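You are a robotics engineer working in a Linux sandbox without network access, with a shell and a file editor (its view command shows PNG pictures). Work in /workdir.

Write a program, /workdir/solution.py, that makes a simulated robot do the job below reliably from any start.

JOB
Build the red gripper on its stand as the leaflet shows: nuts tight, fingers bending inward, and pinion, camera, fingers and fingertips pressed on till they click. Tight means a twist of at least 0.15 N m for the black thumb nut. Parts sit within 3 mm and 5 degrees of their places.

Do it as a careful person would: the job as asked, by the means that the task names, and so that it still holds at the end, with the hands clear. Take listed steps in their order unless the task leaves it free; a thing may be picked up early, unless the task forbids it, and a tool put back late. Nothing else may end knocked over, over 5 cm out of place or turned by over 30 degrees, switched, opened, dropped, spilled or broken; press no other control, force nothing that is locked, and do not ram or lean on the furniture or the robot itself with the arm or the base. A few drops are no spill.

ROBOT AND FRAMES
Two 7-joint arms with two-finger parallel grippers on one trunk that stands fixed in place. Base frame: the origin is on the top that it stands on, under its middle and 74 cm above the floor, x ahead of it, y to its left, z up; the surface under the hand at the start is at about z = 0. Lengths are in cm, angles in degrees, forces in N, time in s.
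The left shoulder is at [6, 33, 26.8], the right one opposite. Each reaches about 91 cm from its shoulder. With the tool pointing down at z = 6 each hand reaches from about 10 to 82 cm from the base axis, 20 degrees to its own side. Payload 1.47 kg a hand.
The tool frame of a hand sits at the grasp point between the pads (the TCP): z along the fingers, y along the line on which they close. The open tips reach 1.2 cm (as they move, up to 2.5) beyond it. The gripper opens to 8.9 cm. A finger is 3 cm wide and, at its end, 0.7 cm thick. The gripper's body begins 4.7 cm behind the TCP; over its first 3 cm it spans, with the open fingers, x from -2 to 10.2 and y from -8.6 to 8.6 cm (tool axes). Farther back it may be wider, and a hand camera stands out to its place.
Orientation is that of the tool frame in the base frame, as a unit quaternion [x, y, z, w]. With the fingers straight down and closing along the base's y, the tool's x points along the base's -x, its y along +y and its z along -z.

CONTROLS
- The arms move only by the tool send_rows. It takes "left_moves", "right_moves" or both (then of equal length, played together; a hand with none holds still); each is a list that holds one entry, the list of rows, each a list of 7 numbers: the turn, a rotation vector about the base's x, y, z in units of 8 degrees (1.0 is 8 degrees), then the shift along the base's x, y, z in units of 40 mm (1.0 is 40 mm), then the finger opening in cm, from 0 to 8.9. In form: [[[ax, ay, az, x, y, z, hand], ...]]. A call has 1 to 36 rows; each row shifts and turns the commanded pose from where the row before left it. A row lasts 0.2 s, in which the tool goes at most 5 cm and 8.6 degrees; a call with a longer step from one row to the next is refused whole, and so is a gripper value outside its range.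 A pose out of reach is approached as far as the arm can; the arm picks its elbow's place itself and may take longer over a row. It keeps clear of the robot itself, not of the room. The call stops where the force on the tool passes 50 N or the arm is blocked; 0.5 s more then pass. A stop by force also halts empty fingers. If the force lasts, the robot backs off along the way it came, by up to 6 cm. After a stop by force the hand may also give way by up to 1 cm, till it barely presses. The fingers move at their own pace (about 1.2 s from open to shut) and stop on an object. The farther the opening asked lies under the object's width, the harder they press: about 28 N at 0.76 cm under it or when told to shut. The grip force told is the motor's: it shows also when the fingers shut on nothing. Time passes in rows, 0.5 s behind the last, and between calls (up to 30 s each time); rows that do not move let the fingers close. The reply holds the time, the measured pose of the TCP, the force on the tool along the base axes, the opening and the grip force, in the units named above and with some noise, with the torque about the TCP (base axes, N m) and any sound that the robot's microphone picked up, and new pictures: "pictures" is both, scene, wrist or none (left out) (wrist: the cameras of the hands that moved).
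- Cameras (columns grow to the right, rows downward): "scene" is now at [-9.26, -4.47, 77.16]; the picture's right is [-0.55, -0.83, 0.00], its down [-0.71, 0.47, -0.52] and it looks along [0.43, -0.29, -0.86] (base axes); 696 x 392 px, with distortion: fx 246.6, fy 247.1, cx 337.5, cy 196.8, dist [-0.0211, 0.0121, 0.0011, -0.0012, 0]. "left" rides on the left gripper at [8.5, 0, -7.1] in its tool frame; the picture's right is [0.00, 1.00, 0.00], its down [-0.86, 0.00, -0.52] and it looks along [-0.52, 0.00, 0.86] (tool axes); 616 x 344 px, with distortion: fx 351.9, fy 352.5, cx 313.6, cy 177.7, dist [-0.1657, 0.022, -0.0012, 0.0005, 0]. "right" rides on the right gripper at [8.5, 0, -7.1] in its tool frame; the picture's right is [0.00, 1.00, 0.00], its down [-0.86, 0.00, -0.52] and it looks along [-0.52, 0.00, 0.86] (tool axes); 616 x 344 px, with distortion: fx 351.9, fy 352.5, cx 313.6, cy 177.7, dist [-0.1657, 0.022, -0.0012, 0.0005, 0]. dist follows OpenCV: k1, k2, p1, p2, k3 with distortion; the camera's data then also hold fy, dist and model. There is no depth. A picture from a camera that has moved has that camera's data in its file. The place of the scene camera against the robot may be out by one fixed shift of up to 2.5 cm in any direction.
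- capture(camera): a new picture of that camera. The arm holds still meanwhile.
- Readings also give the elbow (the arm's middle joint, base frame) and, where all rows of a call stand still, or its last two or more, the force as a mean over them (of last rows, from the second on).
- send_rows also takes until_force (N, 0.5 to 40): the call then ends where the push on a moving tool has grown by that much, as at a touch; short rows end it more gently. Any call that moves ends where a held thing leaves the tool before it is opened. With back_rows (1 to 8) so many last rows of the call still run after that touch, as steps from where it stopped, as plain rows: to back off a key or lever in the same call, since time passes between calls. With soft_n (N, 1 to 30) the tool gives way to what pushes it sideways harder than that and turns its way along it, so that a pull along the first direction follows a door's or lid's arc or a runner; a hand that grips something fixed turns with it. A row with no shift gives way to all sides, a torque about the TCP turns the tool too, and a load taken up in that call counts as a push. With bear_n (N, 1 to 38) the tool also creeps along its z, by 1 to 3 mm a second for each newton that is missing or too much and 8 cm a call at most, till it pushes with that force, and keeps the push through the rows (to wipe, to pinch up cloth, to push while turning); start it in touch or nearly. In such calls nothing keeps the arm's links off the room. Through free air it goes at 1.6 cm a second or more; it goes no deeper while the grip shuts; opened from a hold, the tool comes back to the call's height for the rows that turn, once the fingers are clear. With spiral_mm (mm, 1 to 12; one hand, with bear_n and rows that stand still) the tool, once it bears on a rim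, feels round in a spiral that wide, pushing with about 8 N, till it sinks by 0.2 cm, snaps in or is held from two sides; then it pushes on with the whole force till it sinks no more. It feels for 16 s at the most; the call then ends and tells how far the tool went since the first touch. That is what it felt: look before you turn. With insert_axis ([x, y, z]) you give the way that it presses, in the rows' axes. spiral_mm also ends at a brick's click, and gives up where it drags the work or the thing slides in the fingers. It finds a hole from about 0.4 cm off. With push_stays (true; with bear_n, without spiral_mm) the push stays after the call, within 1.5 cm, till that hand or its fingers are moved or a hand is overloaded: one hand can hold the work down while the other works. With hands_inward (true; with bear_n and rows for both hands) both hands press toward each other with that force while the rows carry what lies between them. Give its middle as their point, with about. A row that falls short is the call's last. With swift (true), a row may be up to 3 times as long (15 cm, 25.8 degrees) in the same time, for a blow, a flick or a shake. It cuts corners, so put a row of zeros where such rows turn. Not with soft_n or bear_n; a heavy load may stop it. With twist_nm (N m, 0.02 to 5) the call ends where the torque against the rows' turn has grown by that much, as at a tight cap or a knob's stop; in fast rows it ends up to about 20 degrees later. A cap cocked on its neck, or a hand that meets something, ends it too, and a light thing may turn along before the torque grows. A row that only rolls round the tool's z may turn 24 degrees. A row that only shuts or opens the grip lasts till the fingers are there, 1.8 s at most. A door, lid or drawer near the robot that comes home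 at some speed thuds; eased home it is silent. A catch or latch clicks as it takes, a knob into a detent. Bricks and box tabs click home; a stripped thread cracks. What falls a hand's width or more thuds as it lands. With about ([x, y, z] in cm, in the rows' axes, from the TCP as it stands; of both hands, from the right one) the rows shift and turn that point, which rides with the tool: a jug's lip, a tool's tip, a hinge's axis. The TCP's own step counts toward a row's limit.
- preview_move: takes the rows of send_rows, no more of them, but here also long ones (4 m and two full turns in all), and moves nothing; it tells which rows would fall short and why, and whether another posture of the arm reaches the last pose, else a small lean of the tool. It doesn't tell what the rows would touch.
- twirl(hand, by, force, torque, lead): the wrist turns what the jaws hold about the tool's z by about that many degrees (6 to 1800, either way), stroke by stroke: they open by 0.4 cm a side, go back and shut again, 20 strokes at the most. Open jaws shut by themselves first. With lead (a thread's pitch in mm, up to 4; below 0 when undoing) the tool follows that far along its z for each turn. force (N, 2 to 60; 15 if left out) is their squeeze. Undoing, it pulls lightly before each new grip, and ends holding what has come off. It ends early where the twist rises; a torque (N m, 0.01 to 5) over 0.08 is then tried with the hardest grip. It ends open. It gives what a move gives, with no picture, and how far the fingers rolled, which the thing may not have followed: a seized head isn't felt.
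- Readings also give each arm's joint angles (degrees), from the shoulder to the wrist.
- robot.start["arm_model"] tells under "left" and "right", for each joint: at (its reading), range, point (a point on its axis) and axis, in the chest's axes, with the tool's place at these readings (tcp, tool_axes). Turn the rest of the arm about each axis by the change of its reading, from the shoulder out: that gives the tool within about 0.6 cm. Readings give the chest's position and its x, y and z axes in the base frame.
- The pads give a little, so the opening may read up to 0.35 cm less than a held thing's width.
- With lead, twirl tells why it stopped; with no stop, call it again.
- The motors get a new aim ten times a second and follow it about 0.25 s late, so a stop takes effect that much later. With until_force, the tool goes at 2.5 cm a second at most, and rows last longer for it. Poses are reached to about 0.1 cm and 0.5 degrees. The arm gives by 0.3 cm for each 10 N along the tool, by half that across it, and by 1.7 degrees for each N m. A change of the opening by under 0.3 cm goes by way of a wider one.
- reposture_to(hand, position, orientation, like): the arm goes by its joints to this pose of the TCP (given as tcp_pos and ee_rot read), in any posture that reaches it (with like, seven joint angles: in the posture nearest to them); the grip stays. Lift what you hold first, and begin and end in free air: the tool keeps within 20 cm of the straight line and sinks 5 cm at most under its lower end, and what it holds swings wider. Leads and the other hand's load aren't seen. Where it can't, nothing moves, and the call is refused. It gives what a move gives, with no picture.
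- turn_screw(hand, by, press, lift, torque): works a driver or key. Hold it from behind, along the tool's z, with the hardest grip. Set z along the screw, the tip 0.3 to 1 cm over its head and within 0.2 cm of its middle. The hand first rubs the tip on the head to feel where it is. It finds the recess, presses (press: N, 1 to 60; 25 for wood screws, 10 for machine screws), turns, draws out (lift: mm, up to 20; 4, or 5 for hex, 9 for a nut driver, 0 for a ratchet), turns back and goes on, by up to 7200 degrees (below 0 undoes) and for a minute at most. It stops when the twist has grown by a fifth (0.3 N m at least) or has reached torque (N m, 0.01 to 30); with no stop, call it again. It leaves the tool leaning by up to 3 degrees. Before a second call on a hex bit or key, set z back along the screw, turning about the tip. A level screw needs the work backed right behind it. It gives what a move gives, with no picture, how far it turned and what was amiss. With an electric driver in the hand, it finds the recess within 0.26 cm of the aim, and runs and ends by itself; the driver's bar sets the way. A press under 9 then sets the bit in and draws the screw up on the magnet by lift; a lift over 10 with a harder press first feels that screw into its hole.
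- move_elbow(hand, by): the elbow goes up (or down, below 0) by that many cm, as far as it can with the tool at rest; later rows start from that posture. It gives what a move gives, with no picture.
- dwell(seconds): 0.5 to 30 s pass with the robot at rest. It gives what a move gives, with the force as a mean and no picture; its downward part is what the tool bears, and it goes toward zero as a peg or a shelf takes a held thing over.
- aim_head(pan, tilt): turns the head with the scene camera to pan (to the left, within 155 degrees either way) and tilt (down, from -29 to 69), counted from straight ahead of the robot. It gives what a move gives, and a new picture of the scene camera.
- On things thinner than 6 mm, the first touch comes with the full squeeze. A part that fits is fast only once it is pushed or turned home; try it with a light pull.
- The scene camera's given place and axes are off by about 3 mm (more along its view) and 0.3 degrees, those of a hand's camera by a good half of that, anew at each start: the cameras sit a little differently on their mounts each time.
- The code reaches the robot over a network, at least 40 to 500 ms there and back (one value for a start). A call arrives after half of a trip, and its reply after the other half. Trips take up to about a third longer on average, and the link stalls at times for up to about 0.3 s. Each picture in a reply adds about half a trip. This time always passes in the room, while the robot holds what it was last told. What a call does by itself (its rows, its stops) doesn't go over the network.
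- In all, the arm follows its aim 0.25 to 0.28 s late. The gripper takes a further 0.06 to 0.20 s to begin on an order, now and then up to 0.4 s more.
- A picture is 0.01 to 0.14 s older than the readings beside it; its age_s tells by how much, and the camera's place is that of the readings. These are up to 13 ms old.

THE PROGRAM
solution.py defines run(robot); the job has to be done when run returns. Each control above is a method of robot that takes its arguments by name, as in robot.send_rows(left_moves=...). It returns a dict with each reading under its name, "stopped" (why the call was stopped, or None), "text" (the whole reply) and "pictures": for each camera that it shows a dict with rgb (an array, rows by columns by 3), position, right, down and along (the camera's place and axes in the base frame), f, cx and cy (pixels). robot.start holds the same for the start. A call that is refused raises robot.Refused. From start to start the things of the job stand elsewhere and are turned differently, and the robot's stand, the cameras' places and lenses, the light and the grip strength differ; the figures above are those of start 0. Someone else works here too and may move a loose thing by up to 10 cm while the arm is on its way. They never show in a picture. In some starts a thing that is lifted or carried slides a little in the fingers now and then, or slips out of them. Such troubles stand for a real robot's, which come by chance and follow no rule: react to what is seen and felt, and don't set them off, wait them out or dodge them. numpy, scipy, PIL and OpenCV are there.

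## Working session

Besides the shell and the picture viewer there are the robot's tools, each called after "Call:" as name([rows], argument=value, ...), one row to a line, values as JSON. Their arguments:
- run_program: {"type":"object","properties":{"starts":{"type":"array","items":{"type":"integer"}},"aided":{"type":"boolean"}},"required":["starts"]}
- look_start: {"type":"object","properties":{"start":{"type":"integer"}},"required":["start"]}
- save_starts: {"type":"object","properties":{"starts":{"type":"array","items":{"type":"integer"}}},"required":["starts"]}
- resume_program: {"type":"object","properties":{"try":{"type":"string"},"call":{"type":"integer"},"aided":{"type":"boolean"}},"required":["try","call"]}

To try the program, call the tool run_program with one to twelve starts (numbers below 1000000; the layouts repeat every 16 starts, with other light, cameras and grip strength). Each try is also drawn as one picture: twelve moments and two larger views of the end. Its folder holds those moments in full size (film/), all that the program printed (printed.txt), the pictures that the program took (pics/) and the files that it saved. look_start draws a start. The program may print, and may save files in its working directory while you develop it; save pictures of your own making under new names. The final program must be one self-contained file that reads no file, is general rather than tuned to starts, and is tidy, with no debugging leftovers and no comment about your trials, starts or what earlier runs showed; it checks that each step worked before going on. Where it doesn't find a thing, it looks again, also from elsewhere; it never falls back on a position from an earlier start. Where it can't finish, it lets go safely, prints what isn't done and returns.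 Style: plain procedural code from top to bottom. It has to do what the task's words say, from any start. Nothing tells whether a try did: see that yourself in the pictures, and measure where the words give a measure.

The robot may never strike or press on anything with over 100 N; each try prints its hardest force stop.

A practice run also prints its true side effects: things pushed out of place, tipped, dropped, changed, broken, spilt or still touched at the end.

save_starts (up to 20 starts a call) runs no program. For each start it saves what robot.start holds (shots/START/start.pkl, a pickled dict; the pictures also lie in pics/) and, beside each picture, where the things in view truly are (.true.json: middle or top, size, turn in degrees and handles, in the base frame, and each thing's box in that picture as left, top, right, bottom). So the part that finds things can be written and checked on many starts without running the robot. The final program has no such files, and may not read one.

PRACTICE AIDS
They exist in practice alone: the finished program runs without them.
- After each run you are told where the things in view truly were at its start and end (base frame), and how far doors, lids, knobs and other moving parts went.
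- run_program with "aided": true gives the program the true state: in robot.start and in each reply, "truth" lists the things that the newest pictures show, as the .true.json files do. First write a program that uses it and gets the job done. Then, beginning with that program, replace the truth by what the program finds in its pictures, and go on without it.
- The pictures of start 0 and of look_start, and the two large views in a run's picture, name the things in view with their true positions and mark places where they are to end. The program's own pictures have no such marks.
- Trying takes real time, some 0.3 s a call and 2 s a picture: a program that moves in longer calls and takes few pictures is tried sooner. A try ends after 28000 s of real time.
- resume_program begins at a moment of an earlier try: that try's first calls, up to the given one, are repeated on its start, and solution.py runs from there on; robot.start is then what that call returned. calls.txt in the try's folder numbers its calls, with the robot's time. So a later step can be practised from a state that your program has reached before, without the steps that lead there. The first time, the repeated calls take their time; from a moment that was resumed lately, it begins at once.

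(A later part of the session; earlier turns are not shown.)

```bash
cd /workdir && ls && wc -l src/*.py
```

```text
dev
pics
runs
shots
solution.py
src
start0
v
  135 src/10_geom.py
   66 src/20_models.py
  125 src/30_edges.py
  164 src/40_kin.py
   77 src/45_move.py
   98 src/47_travel.py
   96 src/50_bench.py
  392 src/55_find.py
  102 src/60_grasp.py
  276 src/65_work.py
   45 src/90_run.py
 1576 total
```

```bash
cd /workdir && cat src/65_work.py src/90_run.py
```

```text
# ---------------------------------------------------------------- measuring against the stand

def built_blockers(w, skip=None):
    return [(SHAPES[thing["kind"]]["planes"], thing["pose"]) for thing in w.things if thing.get("built") and thing is not skip]


def shift_built(w, drift):
    """Moves the stand's known place, and all that is on it, to where this arm's camera has it."""
    for thing in [thing for thing in w.things if thing.get("built")]:
        thing["pose"] = drift @ thing["pose"]
        add_thing(w, thing)


def calibrate(w, hand):
    """Finds how the hand's camera really sits, from pictures of the stand with the wrist rolled."""
    top = max(solid["high"][2] for thing in w.things if thing.get("built") for solid in thing["obstacles"])
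    grips = [dict(pose=w.stand["pose"] @ frame(0, 0, top + 7, yaw) @ DOWN, width=WIDE, cost=0) for yaw in range(0, 360, 30)]
    options, views = stances(w, hand, grips, rise=0, slack=0), []
    set_grip(w, hand, WIDE)
    for roll in (-100, 0, 100) if joints(w, hand)[6] < 0 else (100, 0, -100):
        stance = min(options, key=lambda stance: abs(stance["angles"][6] - roll) + 10 * stance["cost"], default=None)
        if stance and travel(w, hand, stance["pose"], stance["angles"]):
            views.append(look(w, hand))
    place = lambda n, k: inverse(views[k]["told"] @ nudge(n[:3], n[3:6])) @ w.stand["pose"] @ frame(n[6], n[7], 0, n[8])
    numbers, support = fit([(view, STAND, built_blockers(w, w.stand)) for view in views], place, np.zeros(9),
                           [0.1] * 3 + [0.1] * 3 + [0.5, 0.5, 0.5], (12, 8, 5, 3, 2, 1.5, 1.5))
    log("calibrate", hand, len(views), numbers, support, w.stand["pose"][:3, 3])
    if len(views) > 1 and support > 0.4:
        w.correction[hand] = nudge(numbers[:3], numbers[3:6])
        w.calibrated.add(hand)
        shift_built(w, w.stand["pose"] @ frame(numbers[6], numbers[7], 0, numbers[8]) @ inverse(w.stand["pose"]))


def sight_stand(w, view):
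    """Takes the stand's place from this view; False if the view doesn't bear it out."""
    blockers, pose = built_blockers(w, w.stand), w.stand["pose"]
    if w.held:
        blockers.append((SHAPES[w.held["kind"]]["planes"], view["tool"] @ w.held["in_hand"]))
    level = frame(*pose[:2, 3], 0, yaw_of(pose))
    placed = lambda n: level @ nudge(n[:3], n[3:])
    numbers, support = fit([(view, STAND, blockers)], lambda n, k: inverse(view["pose"]) @ placed(n), np.zeros(6),
                           [0.2, 0.2, 0.02, 0.02, 0.02, 0.2], (6, 4, 2, 1.5, 1.5))
    log("  stand", placed(numbers)[:3, 3], numbers, support)
    if support > 0.35:
        shift_built(w, placed(numbers) @ inverse(pose))
    return support > 0.35


def sight_built(w, view, thing, spread):
    """Fits a part on the stand, with this much play along and about its own axes; returns the numbers and their support."""
    blockers, pose = built_blockers(w, thing), thing["pose"]
    if w.held:
        blockers.append((SHAPES[w.held["kind"]]["planes"], view["tool"] @ w.held["in_hand"]))
    numbers, support = fit([(view, SHAPES[thing["kind"]], blockers)], lambda n, k: inverse(view["pose"]) @ pose @ frame(*n),
                           np.zeros(4), spread, (5, 3, 2, 1.5, 1.5))
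    log("  built", thing["kind"], numbers, support)
    return numbers, support


def sight_load(w, view, spread, reaches=(5, 3, 2, 1.5, 1.5)):
    """Fits the held part; spread tells how far it may have moved along and about the base's axes as the hand has them."""
    pose = view["tool"] @ w.held["in_hand"]
    pivot = frame(*carry(pose, GRIPS[w.held["kind"]][0]), np.degrees(np.arctan2(-view["tool"][0, 1], view["tool"][1, 1])))
    placed = lambda n: pivot @ nudge(n[:3], n[3:]) @ inverse(pivot) @ pose
    numbers, support = fit([(view, SHAPES[w.held["kind"]], built_blockers(w))], lambda n, k: inverse(view["pose"]) @ placed(n),
                           np.zeros(6), spread, reaches)
    log("  load", w.held["kind"], numbers, support)
    return inverse(view["tool"]) @ placed(numbers), support


# ---------------------------------------------------------------- picking up

def holding(w):
    if w.held and opening_of(w, w.held["hand"]) < w.held["width"] - 0.7:
        log("LOST", w.held["kind"], tool(w, w.held["hand"])[:3, 3])
        w.held = None
    return w.held is not None


def candidates(w, kind):
    return sorted([thing for thing in w.things if thing["kind"] == kind and not thing.get("built")],
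                  key=lambda thing: 0.004 * norm(thing["pose"][:2, 3] - w.stand["pose"][:2, 3]) - thing["score"])


def open_for(w, stance):
    opening = min(WIDE, stance["width"] + 1.0 + 2 * np.clip(stance["room"] - 0.2, 0, 0.6))
    if not -0.4 < w.grip[stance["hand"]] - opening < 0.1:
        set_grip(w, stance["hand"], opening)


def hover(w, stance):
    use_arm(w, stance["hand"])
    open_for(w, stance)
    return travel(w, stance["hand"], stance["top"], stance["top_angles"])


def grasp(w, thing, stance, view):
    """From above the part: goes down, grips it and lifts it. False if it isn't in the hand then."""
    hand, width = stance["hand"], stance["width"]
    bias = nudge(tool(w, hand)[:3, 3] - view["tool"][:3, 3])
    open_for(w, stance)
    if norm(w.aim[hand][:3, 3] - stance["top"][:3, 3]) > 0.7 or norm(turn_between(w.aim[hand], stance["top"])) > 4:
        glide(w, hand, bias @ stance["top"])
    blocked = play(w, hand, [0.07] * 13 + [0.05, 0.03, 0.01], bias @ stance["pose"], until_force=5)["stopped"]
    log("  down", blocked, tool(w, hand)[:3, 3] - stance["pose"][:3, 3], bias[:3, 3])
    if not blocked:
        set_grip(w, hand, max(0, width - 1.5))
        log("  grip", opening_of(w, hand), w.read[hand + "_grasp_force"], w.read[hand + "_wrist_force"])
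        if -0.6 < opening_of(w, hand) - width < 0.3:
            view = look(w, hand)
            gripped = view["tool"] @ inverse(stance["pose"]) @ thing["pose"]
            w.held = dict(kind=thing["kind"], hand=hand, width=width,
                          in_hand=inverse(view["tool"]) @ frame(*gripped[:2, 3], 0, yaw_of(gripped)))
            w.held["in_hand"], support = sight_load(w, view, [0.3, 0.1, 1e-4, 1e-4, 1e-4, 1e-4 if thing["kind"] in ROUND else 2], (7, 4, 3, 2, 1.5, 1.5))
            forget(w, thing)
    if not w.held:
        set_grip(w, hand, min(WIDE, width + 1.2))
    glide(w, hand, stance["top"], 1.7)
    return holding(w)


def fetch(w, step):
    """Finds a part for this step and takes it in a grip with which it can be put in."""
    kind, costs = step["kind"], mounting_costs(w, step)
    for attempt in range(6):
        things = candidates(w, kind)
        if not things:
            return False
        options = direct_picks(w, things[0], things[0]["pose"], costs)
        if not options:
            log("no direct pick", kind, things[0]["pose"][:2, 3])
            things[0]["score"] -= 1
            continue
        hand = options[0]["hand"]
        if hand not in w.calibrated:
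            use_arm(w, hand)
            calibrate(w, hand)
        log("fetch", kind, hand, things[0]["pose"][:2, 3], options[0]["key"], options[0]["angles"], options[0]["cost"])
        if not hover(w, options[0]):
            continue
        view = look(w, hand)
        seen = [thing for thing in notice(w, view) if thing["kind"] == kind
                and norm(thing["pose"][:2, 3] - things[0]["pose"][:2, 3]) < 1.5]
        log("  seen", [(t["pose"][:2, 3], t["agreement"], t["support"], t["marks"]) for t in seen])
        if not seen:
            things[0]["score"] -= 0.3
            continue
        near = [stance for stance in direct_picks(w, seen[0], seen[0]["pose"], costs) if stance["hand"] == hand
                and np.abs(stance["top_angles"] - joints(w, hand)).max() < 35]
        if near and grasp(w, seen[0], near[0], view):
            return True
    return False


# ---------------------------------------------------------------- putting in

def seat_for(w, step, pose):
    """The tool's pose when the held part is in its place, with the part turned as little as may be from this pose."""
    goal = goal_of(step)
    period = 1e-6 if step["kind"] in ROUND else 180 if step["kind"] in TWO_WAY else 360
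    turn = yaw_of(pose) - yaw_of(goal)
    return goal @ frame(yaw=turn - wrap(turn, period)) @ inverse(w.held["in_hand"])


def bring(w, step):
    """Carries the held part to above its place."""
    hand, kind = w.held["hand"], step["kind"]
    yaws = range(0, 360, 15 if kind in ROUND else 180 if kind in TWO_WAY else 360)
    grips = [dict(pose=goal_of(step) @ frame(yaw=yaw) @ inverse(w.held["in_hand"]), width=w.held["width"], cost=0) for yaw in yaws]
    for grip in grips:
        eye = (grip["pose"] @ MOUNT)[:2, 3]
        grip["cost"] = -0.4 * (w.stand["pose"][:2, 3] - grip["pose"][:2, 3]) @ (grip["pose"][:2, 3] - eye) / 60
    rise = max(solid["high"][2] for thing in w.things if thing.get("built") for solid in thing["obstacles"]) + 2.5 - goal_of(step)[2, 3]
    for stance in stances(w, hand, grips, rise=rise, slack=0.7)[:4]:
        log("bring", stance["top"][:3, 3], stance["angles"], stance["cost"], stance["room"])
        if travel(w, hand, stance["top"], stance["top_angles"]):
            return stance
        if not holding(w):
            break
    return None


def settle_at(w, hand, pose, tries):
    """Brings the held part as exactly as may be to where it is with the tool at this pose, a short way off."""
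    reach = 0.8 * np.abs(SHAPES[w.held["kind"]]["corners"][:, :2]).max()
    for _ in range(tries):
        now = tool(w, hand)
        miss, turn = now[:3, 3] - pose[:3, 3], np.radians(turn_between(now, pose))
        if norm(miss[:2]) + reach * abs(turn[2]) * (w.held["kind"] not in ROUND) < 0.05 and abs(miss[2]) < 0.25:
            break
        goal = nudge(pose[:3, 3], np.degrees(turn)) @ nudge(-w.aim[hand][:3, 3]) @ w.aim[hand]
        if not jump(w, hand, goal, postures(w, hand, goal, seed=joints(w, hand))[0][0]):
            glide(w, hand, goal, rest=1)
    log("  settled", tool(w, hand)[:3, 3] - pose[:3, 3], turn_between(pose, tool(w, hand)))


def line_up(w, step, height, tries):
    """Measures the stand and the held part in one picture, and sets the part this high over its place."""
    hand = w.held["hand"]
    view = look(w, hand)
    sight_stand(w, view)
    base = step["base"]
    if base is not w.stand:
        numbers, support = sight_built(w, view, base, [0.1, 0.05, 1e-4, 0.2])
    in_hand, support = sight_load(w, view, [0.1, 0.1, 1e-3, 1e-3, 1e-3, 1e-4 if step["kind"] in ROUND else 1])
    seat = seat_for(w, step, view["tool"] @ w.held["in_hand"]) @ inverse(view["tool"]) @ tool(w, hand)
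    log("  off", seat[:3, 3] - tool(w, hand)[:3, 3], turn_between(tool(w, hand), seat))
    settle_at(w, hand, raised(seat, height), tries)
    return seat


def sink(w, hand, heights, force):
    """Straight down through these heights of the TCP, one to a row, unless the push grows by force first."""
    drops = -np.diff([w.aim[hand][2, 3], *heights])
    reply = play(w, hand, drops / drops.sum(), raised(w.aim[hand], -drops.sum()), until_force=force)
    log("  sink", tool(w, hand)[:3, 3], heights[-1], reply[hand + "_wrist_force"], bool(reply["stopped"]), heard(reply))
    return reply


def heard(reply):
    return [line for line in reply["text"].split("\n") if "sound" in line or "click" in line or "hear" in line]


def insert(w, step):
    hand, depth = w.held["hand"], step["depth"]
    line_up(w, step, depth + 0.3, 1)
    seat = line_up(w, step, depth + 0.3, 2)
    level = seat[2, 3]
    log("  seat", seat[:3, 3])
    heights = [w.aim[hand][2, 3] - level]
    while heights[-1] > -0.4:
        heights.append(heights[-1] - (0.4 if 0.7 < heights[-1] < depth - 0.3 else 0.1))
    sink(w, hand, level + np.array(heights[1:]), 4)
    left = tool(w, hand)[2, 3] - level
    log("  left", left)
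    if left > 0.2 or step["kind"] in ("pinion", "camera", "finger", "fingertip"):
        reply = play(w, hand, [0, 0], w.aim[hand], bear_n=25 if step["kind"] in ("pinion", "camera", "finger", "fingertip") else 10, spiral_mm=3, insert_axis=[0, 0, -1])
        log("  spiral", tool(w, hand)[:3, 3] - seat[:3, 3], extra(reply))
        look(w, hand)
    if step["kind"] == "nut":
        for _ in range(4):
            reply = order(w, "twirl", hand=hand, by=720, force=15, torque=0.2, lead=1.0)
            log("  twirl", tool(w, hand)[:3, 3] - seat[:3, 3], extra(reply))
            w.aim[hand] = tool(w, hand)
            if reply["stopped"]:
                break
    return True


def let_go(w, stance):
    hand = w.held["hand"]
    set_grip(w, hand, w.held["width"] + 0.9)
    w.held = None
    glide(w, hand, raised(w.aim[hand], stance["top"][2, 3] - w.aim[hand][2, 3]), 1.5)


def mount(w, step):
    if not fetch(w, step):
        return False
    stance = bring(w, step)
    if not stance:
        return False
    hand = w.held["hand"]
    insert(w, step)
    let_go(w, stance)
    view = look(w, hand)
    step.update(pose=goal_of(step), built=True)
    add_thing(w, step)
    sight_stand(w, view)
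    numbers, support = sight_built(w, view, step, [0.1, 0.1, 1e-4, 1e-4 if step["kind"] in ROUND else 1])
    sight_built(w, view, step, [0.003, 0.003, 0.3, 1e-4])
    if support > 0.4:
        step["pose"] = step["pose"] @ frame(*numbers)
    return True


# ---------------------------------------------------------------- the job

def new_world(robot):
    w = SimpleNamespace(robot=robot, read=dict(robot.start), arm_model=robot.start["arm_model"],
                        chest=np.array(robot.start["chest position"]), fixed=[obstacle(solid) for solid in trunk_solids()],
                        things=[], clutter=[], ground=np.zeros(GRID.shape[:2], np.int8), stripe=np.inf, stand=None,
                        held=None, busy=None, rest={}, calibrated=set(), correction={hand: np.eye(4) for hand in OTHER},
                        grip={hand: WIDE for hand in OTHER})
    w.aim = {hand: tool(w, hand) for hand in OTHER}
    return w


def look_over_bench(w):
    find_bench(w)
    cells = bench_cells(w)
    w.clutter = [obstacle(box(-300, 300, w.bounds[1, 1] - 38, 400, 0, 27), w.bench)]
    views = list(sweep(w, 33, cells[carry(inverse(w.bench), cells)[:, 1] < w.bounds[1, 1] - 12]))
    learn_bench(w, views)
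    find_leaflets(w, views)
    pose = find_stand(w, views)
    if pose is None:
        return False
    w.stand = add_thing(w, dict(kind="stand", pose=pose, built=True))
    for view in views:
        notice(w, view)
    return True


def build(w, steps):
    for number, step in enumerate(steps):
        if not step.get("built"):
            checkpoint(w, steps, number)
            if not mount(w, step):
                print("Not done: the", step["kind"], "and the steps after it.")
                return


def run(robot):
    w = new_world(robot)
    if not look_over_bench(w):
        print("Not done: the gripper's stand wasn't found.")
        return
    build(w, leaflet_steps(w.stand))
```

```bash
cd /workdir && cat src/10_geom.py src/20_models.py src/30_edges.py
```

```text
from types import SimpleNamespace

import cv2
import numpy as np
from scipy.spatial import ConvexHull
from scipy.spatial.transform import Rotation


# ---------------------------------------------------------------- frames (4 x 4 matrices; cm and degrees)

def frame(x=0.0, y=0.0, z=0.0, yaw=0.0):
    c, s = np.cos(np.radians(yaw)), np.sin(np.radians(yaw))
    return np.array([[c, -s, 0, x], [s, c, 0, y], [0, 0, 1, z], [0, 0, 0, 1.0]])


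def nudge(shift=(0, 0, 0), turn=(0, 0, 0)):
    pose = np.eye(4)
    pose[:3, :3] = cv2.Rodrigues(np.radians(np.array(turn, float)))[0]
    pose[:3, 3] = shift
    return pose


def inverse(pose):
    back = np.eye(4)
    back[:3, :3] = pose[:3, :3].T
    back[:3, 3] = -pose[:3, 3] @ pose[:3, :3]
    return back


def carry(pose, points):
    return np.asarray(points, float) @ pose[:3, :3].T + pose[:3, 3]


def turn_between(start, end):
    return Rotation.from_matrix(end[:3, :3] @ start[:3, :3].T).as_rotvec(degrees=True)


def yaw_of(pose):
    return np.degrees(np.arctan2(pose[1, 0], pose[0, 0]))


def wrap(angle, period=360.0):
    return (angle + period / 2) % period - period / 2


def norm(vector):
    return np.linalg.norm(vector, axis=-1)


# ---------------------------------------------------------------- shapes made of convex solids

def rectangle(x0, x1, y0, y1):
    return np.array([[x0, y0], [x1, y0], [x1, y1], [x0, y1]], float)


def circle(radius, x=0.0, y=0.0, corners=28):
    angle = np.arange(corners) * 2 * np.pi / corners
    return np.c_[x + radius * np.cos(angle), y + radius * np.sin(angle)]


def loop(outline, z):
    return np.c_[outline, np.full(len(outline), z)]


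def prism(outline, z0, z1, top=None):
    return np.array([loop(outline, z0), loop(outline if top is None else top, z1)])


def box(x0, x1, y0, y1, z0, z1):
    return prism(rectangle(x0, x1, y0, y1), z0, z1)


def faces(solid):
    planes = ConvexHull(solid.reshape(-1, 3)).equations
    return planes[np.unique(planes.round(4) + 0.0, axis=0, return_index=True)[1]]


def depth_in(planes, points):
    """How far each point lies outside the nearest solid (below 0: inside)."""
    return np.min([(points @ p[:, :3].T + p[:, 3]).max(-1) for p in planes], axis=0)


def shape(solids, marks=(), spacing=0.15):
    """Solids, with sample points along their creases, along drawn marks and down their round sides."""
    planes = [faces(solid) for solid in solids]
    lines = []
    for low, high in solids:
        for ring in (low, high):
            lines += [(a, b, 0, None) for a, b in zip(ring, np.roll(ring, -1, 0))]
        sides = np.cross(np.roll(low, -1, 0) - low, high - low)
        for k in range(len(low)):
            lines.append((low[k], high[k], 0, None) if len(low) < 12 else (low[k], high[k], 2, sides[[k - 1, k]]))
    for ring in marks:
        lines += [(a, b, 1, None) for a, b in zip(ring, np.roll(ring, -1, 0))]
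    points, ways, sorts, flanks, lengths = [], [], [], [], []
    for a, b, sort, flank in lines:
        count = max(1, int(round(norm(b - a) / spacing)))
        for k in range(count):
            points.append(a + (b - a) * (k + 0.5) / count)
            ways.append((b - a) / norm(b - a))
            sorts.append(sort)
            flanks.append(np.zeros((2, 3)) if flank is None else flank)
            lengths.append(norm(b - a) / count / spacing)
    points, ways, sorts, flanks, lengths = map(np.array, (points, ways, sorts, flanks, lengths))
    across = np.cross(ways, [0.31, 0.43, 0.85])
    across /= norm(across)[:, None]
    angle = np.arange(16)[:, None, None] * np.pi / 8
    probes = points + 0.02 * (np.cos(angle) * across + np.sin(angle) * np.cross(ways, across))
    buried = (depth_in(planes, probes) < 0).sum(0)
    keep = np.where(sorts == 0, (buried != 8) & (buried < 15), buried < 12)
    return dict(solids=solids, planes=planes, points=points[keep], ways=ways[keep], round=sorts[keep] == 2,
                flanks=flanks[keep], weights=np.minimum(lengths[keep], 1.0),
                corners=np.vstack([solid.reshape(-1, 3) for solid in solids]))


def hidden(planes, points, eye, margin=-0.012):
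    """Which points a solid hides from the eye."""
    blocked = np.zeros(len(points), bool)
    for p in planes:
        near = points @ p[:, :3].T + p[:, 3] - margin
        far = p[:, :3] @ eye + p[:, 3] - margin
        share = near / np.where(np.abs(near - far) < 1e-9, 1e-9, near - far)
        enter = np.where(near > 0, np.where(far > 0, 2.0, share), 0.0).max(1)
        leave = np.where((near <= 0) & (far > 0), share, 1.0).min(1)
        blocked |= enter < leave
    return blocked


def seen_edges(model, eye):
    sight = eye - model["points"]
    facing = np.einsum("nkj,nj->nk", model["flanks"], sight) > 0
    index = np.flatnonzero(~model["round"] | (facing[:, 0] != facing[:, 1]))
    return index[~hidden(model["planes"], model["points"][index], eye)]


# ---------------------------------------------------------------- the kit, measured in cm

STUDS = [(-6.2, 3.1), (6.2, 3.1), (-6.2, -3.1), (6.2, -3.1)]
HOUSING_TOP, DECK_BOTTOM, DECK_FLOOR, COVER_BOTTOM, COVER_TOP, STUD_TOP = 3.77, 5.97, 6.57, 7.57, 8.37, 9.55


def eared_plate(z0, z1):
    ear = np.array([[4.6, -2.5], [5.7, -3.9], [6.6, -3.9], [7, -3.5], [7, 3.5], [6.6, 3.9], [5.7, 3.9], [4.6, 2.5]])
    return [box(-4.65, 4.65, -2.5, 2.5, z0, z1), prism(ear, z0, z1), prism(-ear, z0, z1)]


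def ring(radius, z):
    return loop(circle(radius, corners=12), z)


def tube(radius, height, bore):
    return shape([prism(circle(radius), 0, height)], [loop(circle(bore, corners=12), z) for z in (0, height)])


STAND = shape(
    [box(-8.45, 8.45, -5.47, 5.47, 0, 0.72), prism(circle(3.13), 0.72, 1.37)] + eared_plate(2.0, HOUSING_TOP)
    + [prism(circle(0.24, x, y, 12), HOUSING_TOP, STUD_TOP) for x, y in STUDS]
    + [prism(circle(0.39, x, y, 12), 0.72, 1.04) for x in (-7.7, 7.7) for y in (-4.7, 4.7)],
    [loop(rectangle(-3.07, 1.07, -1.17, 1.17), HOUSING_TOP), loop(rectangle(2.93, 4.27, -1.77, 1.77), HOUSING_TOP)],
    0.25)
LEAFLET = shape([prism(rectangle(-21.3, 21.3, 0, 19), 0, 27, rectangle(-21.3, 21.3, 14.5, 14.8))], spacing=1.0)
SHAPES = {
    "driver": shape([box(-0.58, 0.58, -1.68, 1.68, 0, 3.16)],
                    [loop(rectangle(-0.58, 0.58, -1.68, 1.68), z) for z in (0.47, 2.23)]),
    "servo": shape([box(-1.98, 1.98, -1.08, 1.08, 0, 3.36), prism(circle(0.3, 1, 0, 12), 3.36, 5.0)],
                   [loop(rectangle(-1.98, 1.98, -1.08, 1.08), z) for z in (0.66, 2.56)]),
    "sleeve": tube(0.69, 2.19, 0.33),
    "deck": shape(eared_plate(0, 0.6) + [prism(circle(0.73, x, y, 20), 0.6, 1.58) for x, y in STUDS]
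                  + [prism(side * rectangle(-5.2, 5.2, 2.17, 2.5), 0.6, 1.56) for side in (1, -1)],
                  [loop(circle(0.3, x, y, 12), z) for x, y in STUDS for z in (0, 1.58)]
                  + [loop(circle(0.49, corners=16), z) for z in (0, 0.6)], 0.25),
    "pinion": tube(0.96, 0.86, 0.32),
    "slider": shape([box(-1.0, 0.9, -2.1, 0.8, 0, 0.86), box(0.85, 5.5, -2.1, -0.96, 0, 0.86),
                     box(-0.59, 0.59, -0.59, 0.59, 0.86, 3.02)]),
    "cover": shape(eared_plate(0, 0.79) + [prism(circle(0.39, corners=16), 0.79, 1.43)],
                   [loop(circle(0.31, x, y, 12), z) for x, y in STUDS for z in (0, 0.79)]
                   + [loop(side * rectangle(2.35, 4.65, -0.7, 0.7), z) for side in (1, -1) for z in (0, 0.79)], 0.25),
    "nut": shape([prism(circle(0.56), 0, 0.81), prism(circle(1.0), 0.81, 1.96)],
                 [loop(circle(0.33, corners=12), z) for z in (0, 1.96)]),
    "camera": shape([prism(circle(1.07), 0, 1.32), prism(circle(1.07), 1.32, 1.53, circle(0.93))],
                    [loop(circle(0.57, corners=20), 1.53), loop(circle(0.38, corners=12), 1.53)]),
    "finger": shape([box(-1.08, 1.08, -1.08, 1.08, 0, 1.77),
                     prism(rectangle(-1.08, 0.96, -1.08, 1.08), 1.77, 4.37, rectangle(0.54, 1.67, -0.85, 0.85)),
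                     box(0.72, 1.5, -0.68, 0.68, 4.37, 5.7)]),
    "fingertip": shape([box(-0.74, 0.74, -1.03, 1.03, 0, 1.98)]),
    "brass nut": shape([prism(circle(0.55), 0, 0.7), prism(circle(0.97), 0.7, 1.7)], [ring(0.3, 1.7)]),
    "stand": STAND,
}
SHAPES["driver"]["weights"][SHAPES["driver"]["points"][:, 2] > 2.4] *= 0.3
COUNTS = {"driver": 1, "servo": 1, "sleeve": 4, "deck": 1, "pinion": 1, "slider": 2, "cover": 1, "nut": 4, "camera": 1,
          "finger": 2, "fingertip": 2}
ROUND = ("sleeve", "pinion", "nut", "camera", "brass nut")
TWO_WAY = ("driver", "deck", "cover", "fingertip")
TINTS = {"driver": ("green", "grey"), "servo": ("purple", "dark"), "sleeve": ("grey",), "deck": ("grey",),
         "pinion": ("yellow",), "slider": ("yellow",), "cover": ("red",), "nut": ("dark",), "camera": ("grey",),
         "finger": ("red",), "fingertip": ("dark",), "brass nut": ("yellow",)}
# Two rings on a part's top, and the bounds of how much brighter the first is than the second.
CONTRASTS = {"nut": [(ring(0.62, 1.96), ring(0.08, 1.96), 0.12, 9), (ring(0.55, 1.96), ring(0.8, 1.96), -0.25, 0.25)],
             "camera": [(ring(0.47, 1.53), ring(0.85, 1.53), 0.55, 9), (ring(0.98, 1.45), ring(0.85, 1.53), -9, 0.08)],
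             "sleeve": [(ring(0.5, 2.19), ring(0.08, 2.19), 0.2, 9), (ring(0.5, 2.19), ring(0.95, 2.19), -0.25, 0.9)],
             "fingertip": [(ring(0.5, 1.98), ring(0.08, 1.98), -0.1, 0.1)]}
# ---------------------------------------------------------------- pictures and the fitting of shapes to their edges

def pixels(view, local):
    """Where points, given in the camera's own frame, fall in its picture."""
    depth = np.maximum(local[..., 2], 0.5)
    x, y = np.clip(local[..., 0] / depth, -1.7, 1.7), np.clip(local[..., 1] / depth, -1.7, 1.7)
    k1, k2, p1, p2, k3 = view["dist"]
    r2 = x * x + y * y
    gain = 1 + r2 * (k1 + r2 * (k2 + r2 * k3))
    u = x * gain + 2 * p1 * x * y + p2 * (r2 + 2 * x * x)
    v = y * gain + p1 * (r2 + 2 * y * y) + 2 * p2 * x * y
    return np.stack([u, v], -1) * view["focal"] + view["centre"]


def project(view, points):
    return pixels(view, carry(inverse(view["pose"]), points))


def on_level(view, spots, z):
    """The points at height z that these pixels show."""
    lens = np.array([[view["focal"][0], 0, view["centre"][0]], [0, view["focal"][1], view["centre"][1]], [0, 0, 1]])
    flat = cv2.undistortPointsIter(np.array(spots, float).reshape(-1, 1, 2), lens, view["dist"], None, None,
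                                   (cv2.TERM_CRITERIA_COUNT, 12, 0))[:, 0]
    rays = np.c_[flat, np.ones(len(flat))] @ view["pose"][:3, :3].T
    eye = view["pose"][:3, 3]
    return eye + rays * ((z - eye[2]) / np.minimum(rays[:, 2], -0.05))[:, None]


def sample(image, spots):
    spots = np.asarray(spots, np.float32)
    flat = spots.reshape(-1, spots.shape[-2], 2)
    values = cv2.remap(image, flat[..., 0], flat[..., 1], cv2.INTER_LINEAR, borderMode=cv2.BORDER_REPLICATE)
    return values.reshape(spots.shape[:-1] + image.shape[2:])


def in_picture(view, spots, border=3):
    height, width = view["rgb"].shape[:2]
    return (spots >= border).all(-1) & (spots <= [width - 1 - border, height - 1 - border]).all(-1)


def make_view(picture, correction):
    pose = np.eye(4)
    pose[:3, :3] = Rotation.from_matrix(np.array([picture["right"], picture["down"], picture["along"]]).T).as_matrix()
    pose[:3, 3] = picture["position"]
    rgb = np.array(picture["rgb"], np.uint8)
    tone = cv2.GaussianBlur(np.sqrt(rgb.astype(np.float32) + 10), (0, 0), 0.6)
    return dict(rgb=rgb, tone=tone, told=pose, pose=pose @ correction, dist=np.array(picture["dist"], float),
                focal=np.array([picture["f"], picture.get("fy", picture["f"])]),
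                centre=np.array([picture["cx"], picture["cy"]]), blockers=[])


def edge_points(view, model, local, blockers=()):
    """The model's edge samples that the camera can see when the model lies at local in the camera's frame."""
    index = seen_edges(model, inverse(local)[:3, 3])
    points = carry(local, model["points"][index])
    keep = in_picture(view, pixels(view, points)) & (points[:, 2] > 3)
    for planes, pose in list(view["blockers"]) + [(p, inverse(view["pose"]) @ w) for p, w in blockers]:
        back = inverse(pose)
        keep &= ~hidden(planes, carry(back, points), back[:3, 3], 0.06)
    return index[keep]


def match_edges(view, model, local, index, reach):
    """For each edge sample: its pixel, its normal, the offset to the picture's edge and that edge's clearness."""
    spots = pixels(view, carry(local, model["points"][index]))
    along = pixels(view, carry(local, model["points"][index] + 0.02 * model["ways"][index])) - spots
    along /= np.maximum(norm(along), 1e-6)[:, None]
    normal = np.c_[-along[:, 1], along[:, 0]]
    steps = np.arange(-2 * np.ceil(reach) - 2, 2 * np.ceil(reach) + 3) / 2
    line = spots[:, None] + steps[:, None] * normal[:, None]
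    profile = sum(sample(view["tone"], line + side * along[:, None]) for side in (-1, 0, 1)) / 3
    slope = norm(profile[:, 2:] - profile[:, :-2])
    before, middle, after = slope[:, :-2], slope[:, 1:-1], slope[:, 2:]
    offsets = steps[2:-2] + 0.25 * (before - after) / np.minimum(before - 2 * middle + after, -1e-6)
    clear = middle ** 2 / (middle ** 2 + 0.3 ** 2) * ((middle >= before) & (middle > after))
    best = (clear * middle ** 0.3 * np.exp(-0.5 * (steps[2:-2] / (0.6 * reach)) ** 2)).argmax(1)
    rows = np.arange(len(index))
    return spots, normal, np.clip(offsets[rows, best], -reach - 1, reach + 1), clear[rows, best]


def fit(scenes, place, guess, spread, reaches=(5, 3, 2, 1.5, 1.5)):
    """Adjusts the numbers in guess until the edges of the models lie on those in the pictures.

    scenes lists (view, model, blockers); place(numbers, k) gives the model's pose in the k-th camera's frame.
    Returns the numbers and the share of the model's edges that the pictures bear out."""
    numbers, spread = np.array(guess, float), np.array(spread, float)
    support, shown = 0.0, {}
    for stage, reach in enumerate(reaches):
        blocks, misses, weights, lengths = [], [], [], []
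        for k, (view, model, blockers) in enumerate(scenes):
            local = place(numbers, k)
            if stage % 2 == 0:
                shown[k] = edge_points(view, model, local, blockers)
            index = shown[k]
            if len(index) < 4:
                continue
            spots, normal, offset, clear = match_edges(view, model, local, index, reach)
            moved = [pixels(view, carry(place(numbers + 1e-3 * unit, k), model["points"][index]))
                     for unit in np.eye(len(numbers))]
            blocks.append(np.einsum("pnj,nj->np", np.array(moved) - spots, normal) * 1e3)
            misses.append(offset)
            weights.append(clear * model["weights"][index])
            lengths.append(model["weights"][index])
        if not blocks:
            return numbers, 0.0
        slopes, misses, weights = np.vstack(blocks), np.concatenate(misses), np.concatenate(weights)
        step = np.zeros(len(numbers))
        for scale in (reach, 0.5 * reach, 0.35 * reach):
            trust = weights / (1 + ((misses - slopes @ step) / scale) ** 2) ** 2
            step = np.linalg.solve(slopes.T @ (slopes * trust[:, None]) + np.diag(spread ** -2),
                                   slopes.T @ (misses * trust) + (guess - numbers) / spread ** 2)
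        numbers += step
        support = (weights * np.exp(-0.5 * ((misses - slopes @ step) / 0.7) ** 2)).sum() / np.concatenate(lengths).sum()
    return numbers, support


def fit_standing(views, model, pose, blockers=(), spread=(1, 1, 20), reaches=(5, 3, 2, 1.5, 1.5)):
    """Fits the place and yaw of a thing that stands level."""
    backs = [inverse(view["pose"]) for view in views]
    moved = lambda n: frame(*(pose[:2, 3] + n[:2]), 0, n[2]) @ frame(*-pose[:2, 3]) @ pose
    numbers, support = fit([(view, model, blockers) for view in views], lambda n, k: backs[k] @ moved(n),
                           np.zeros(3), spread, reaches)
    return moved(numbers), support
```

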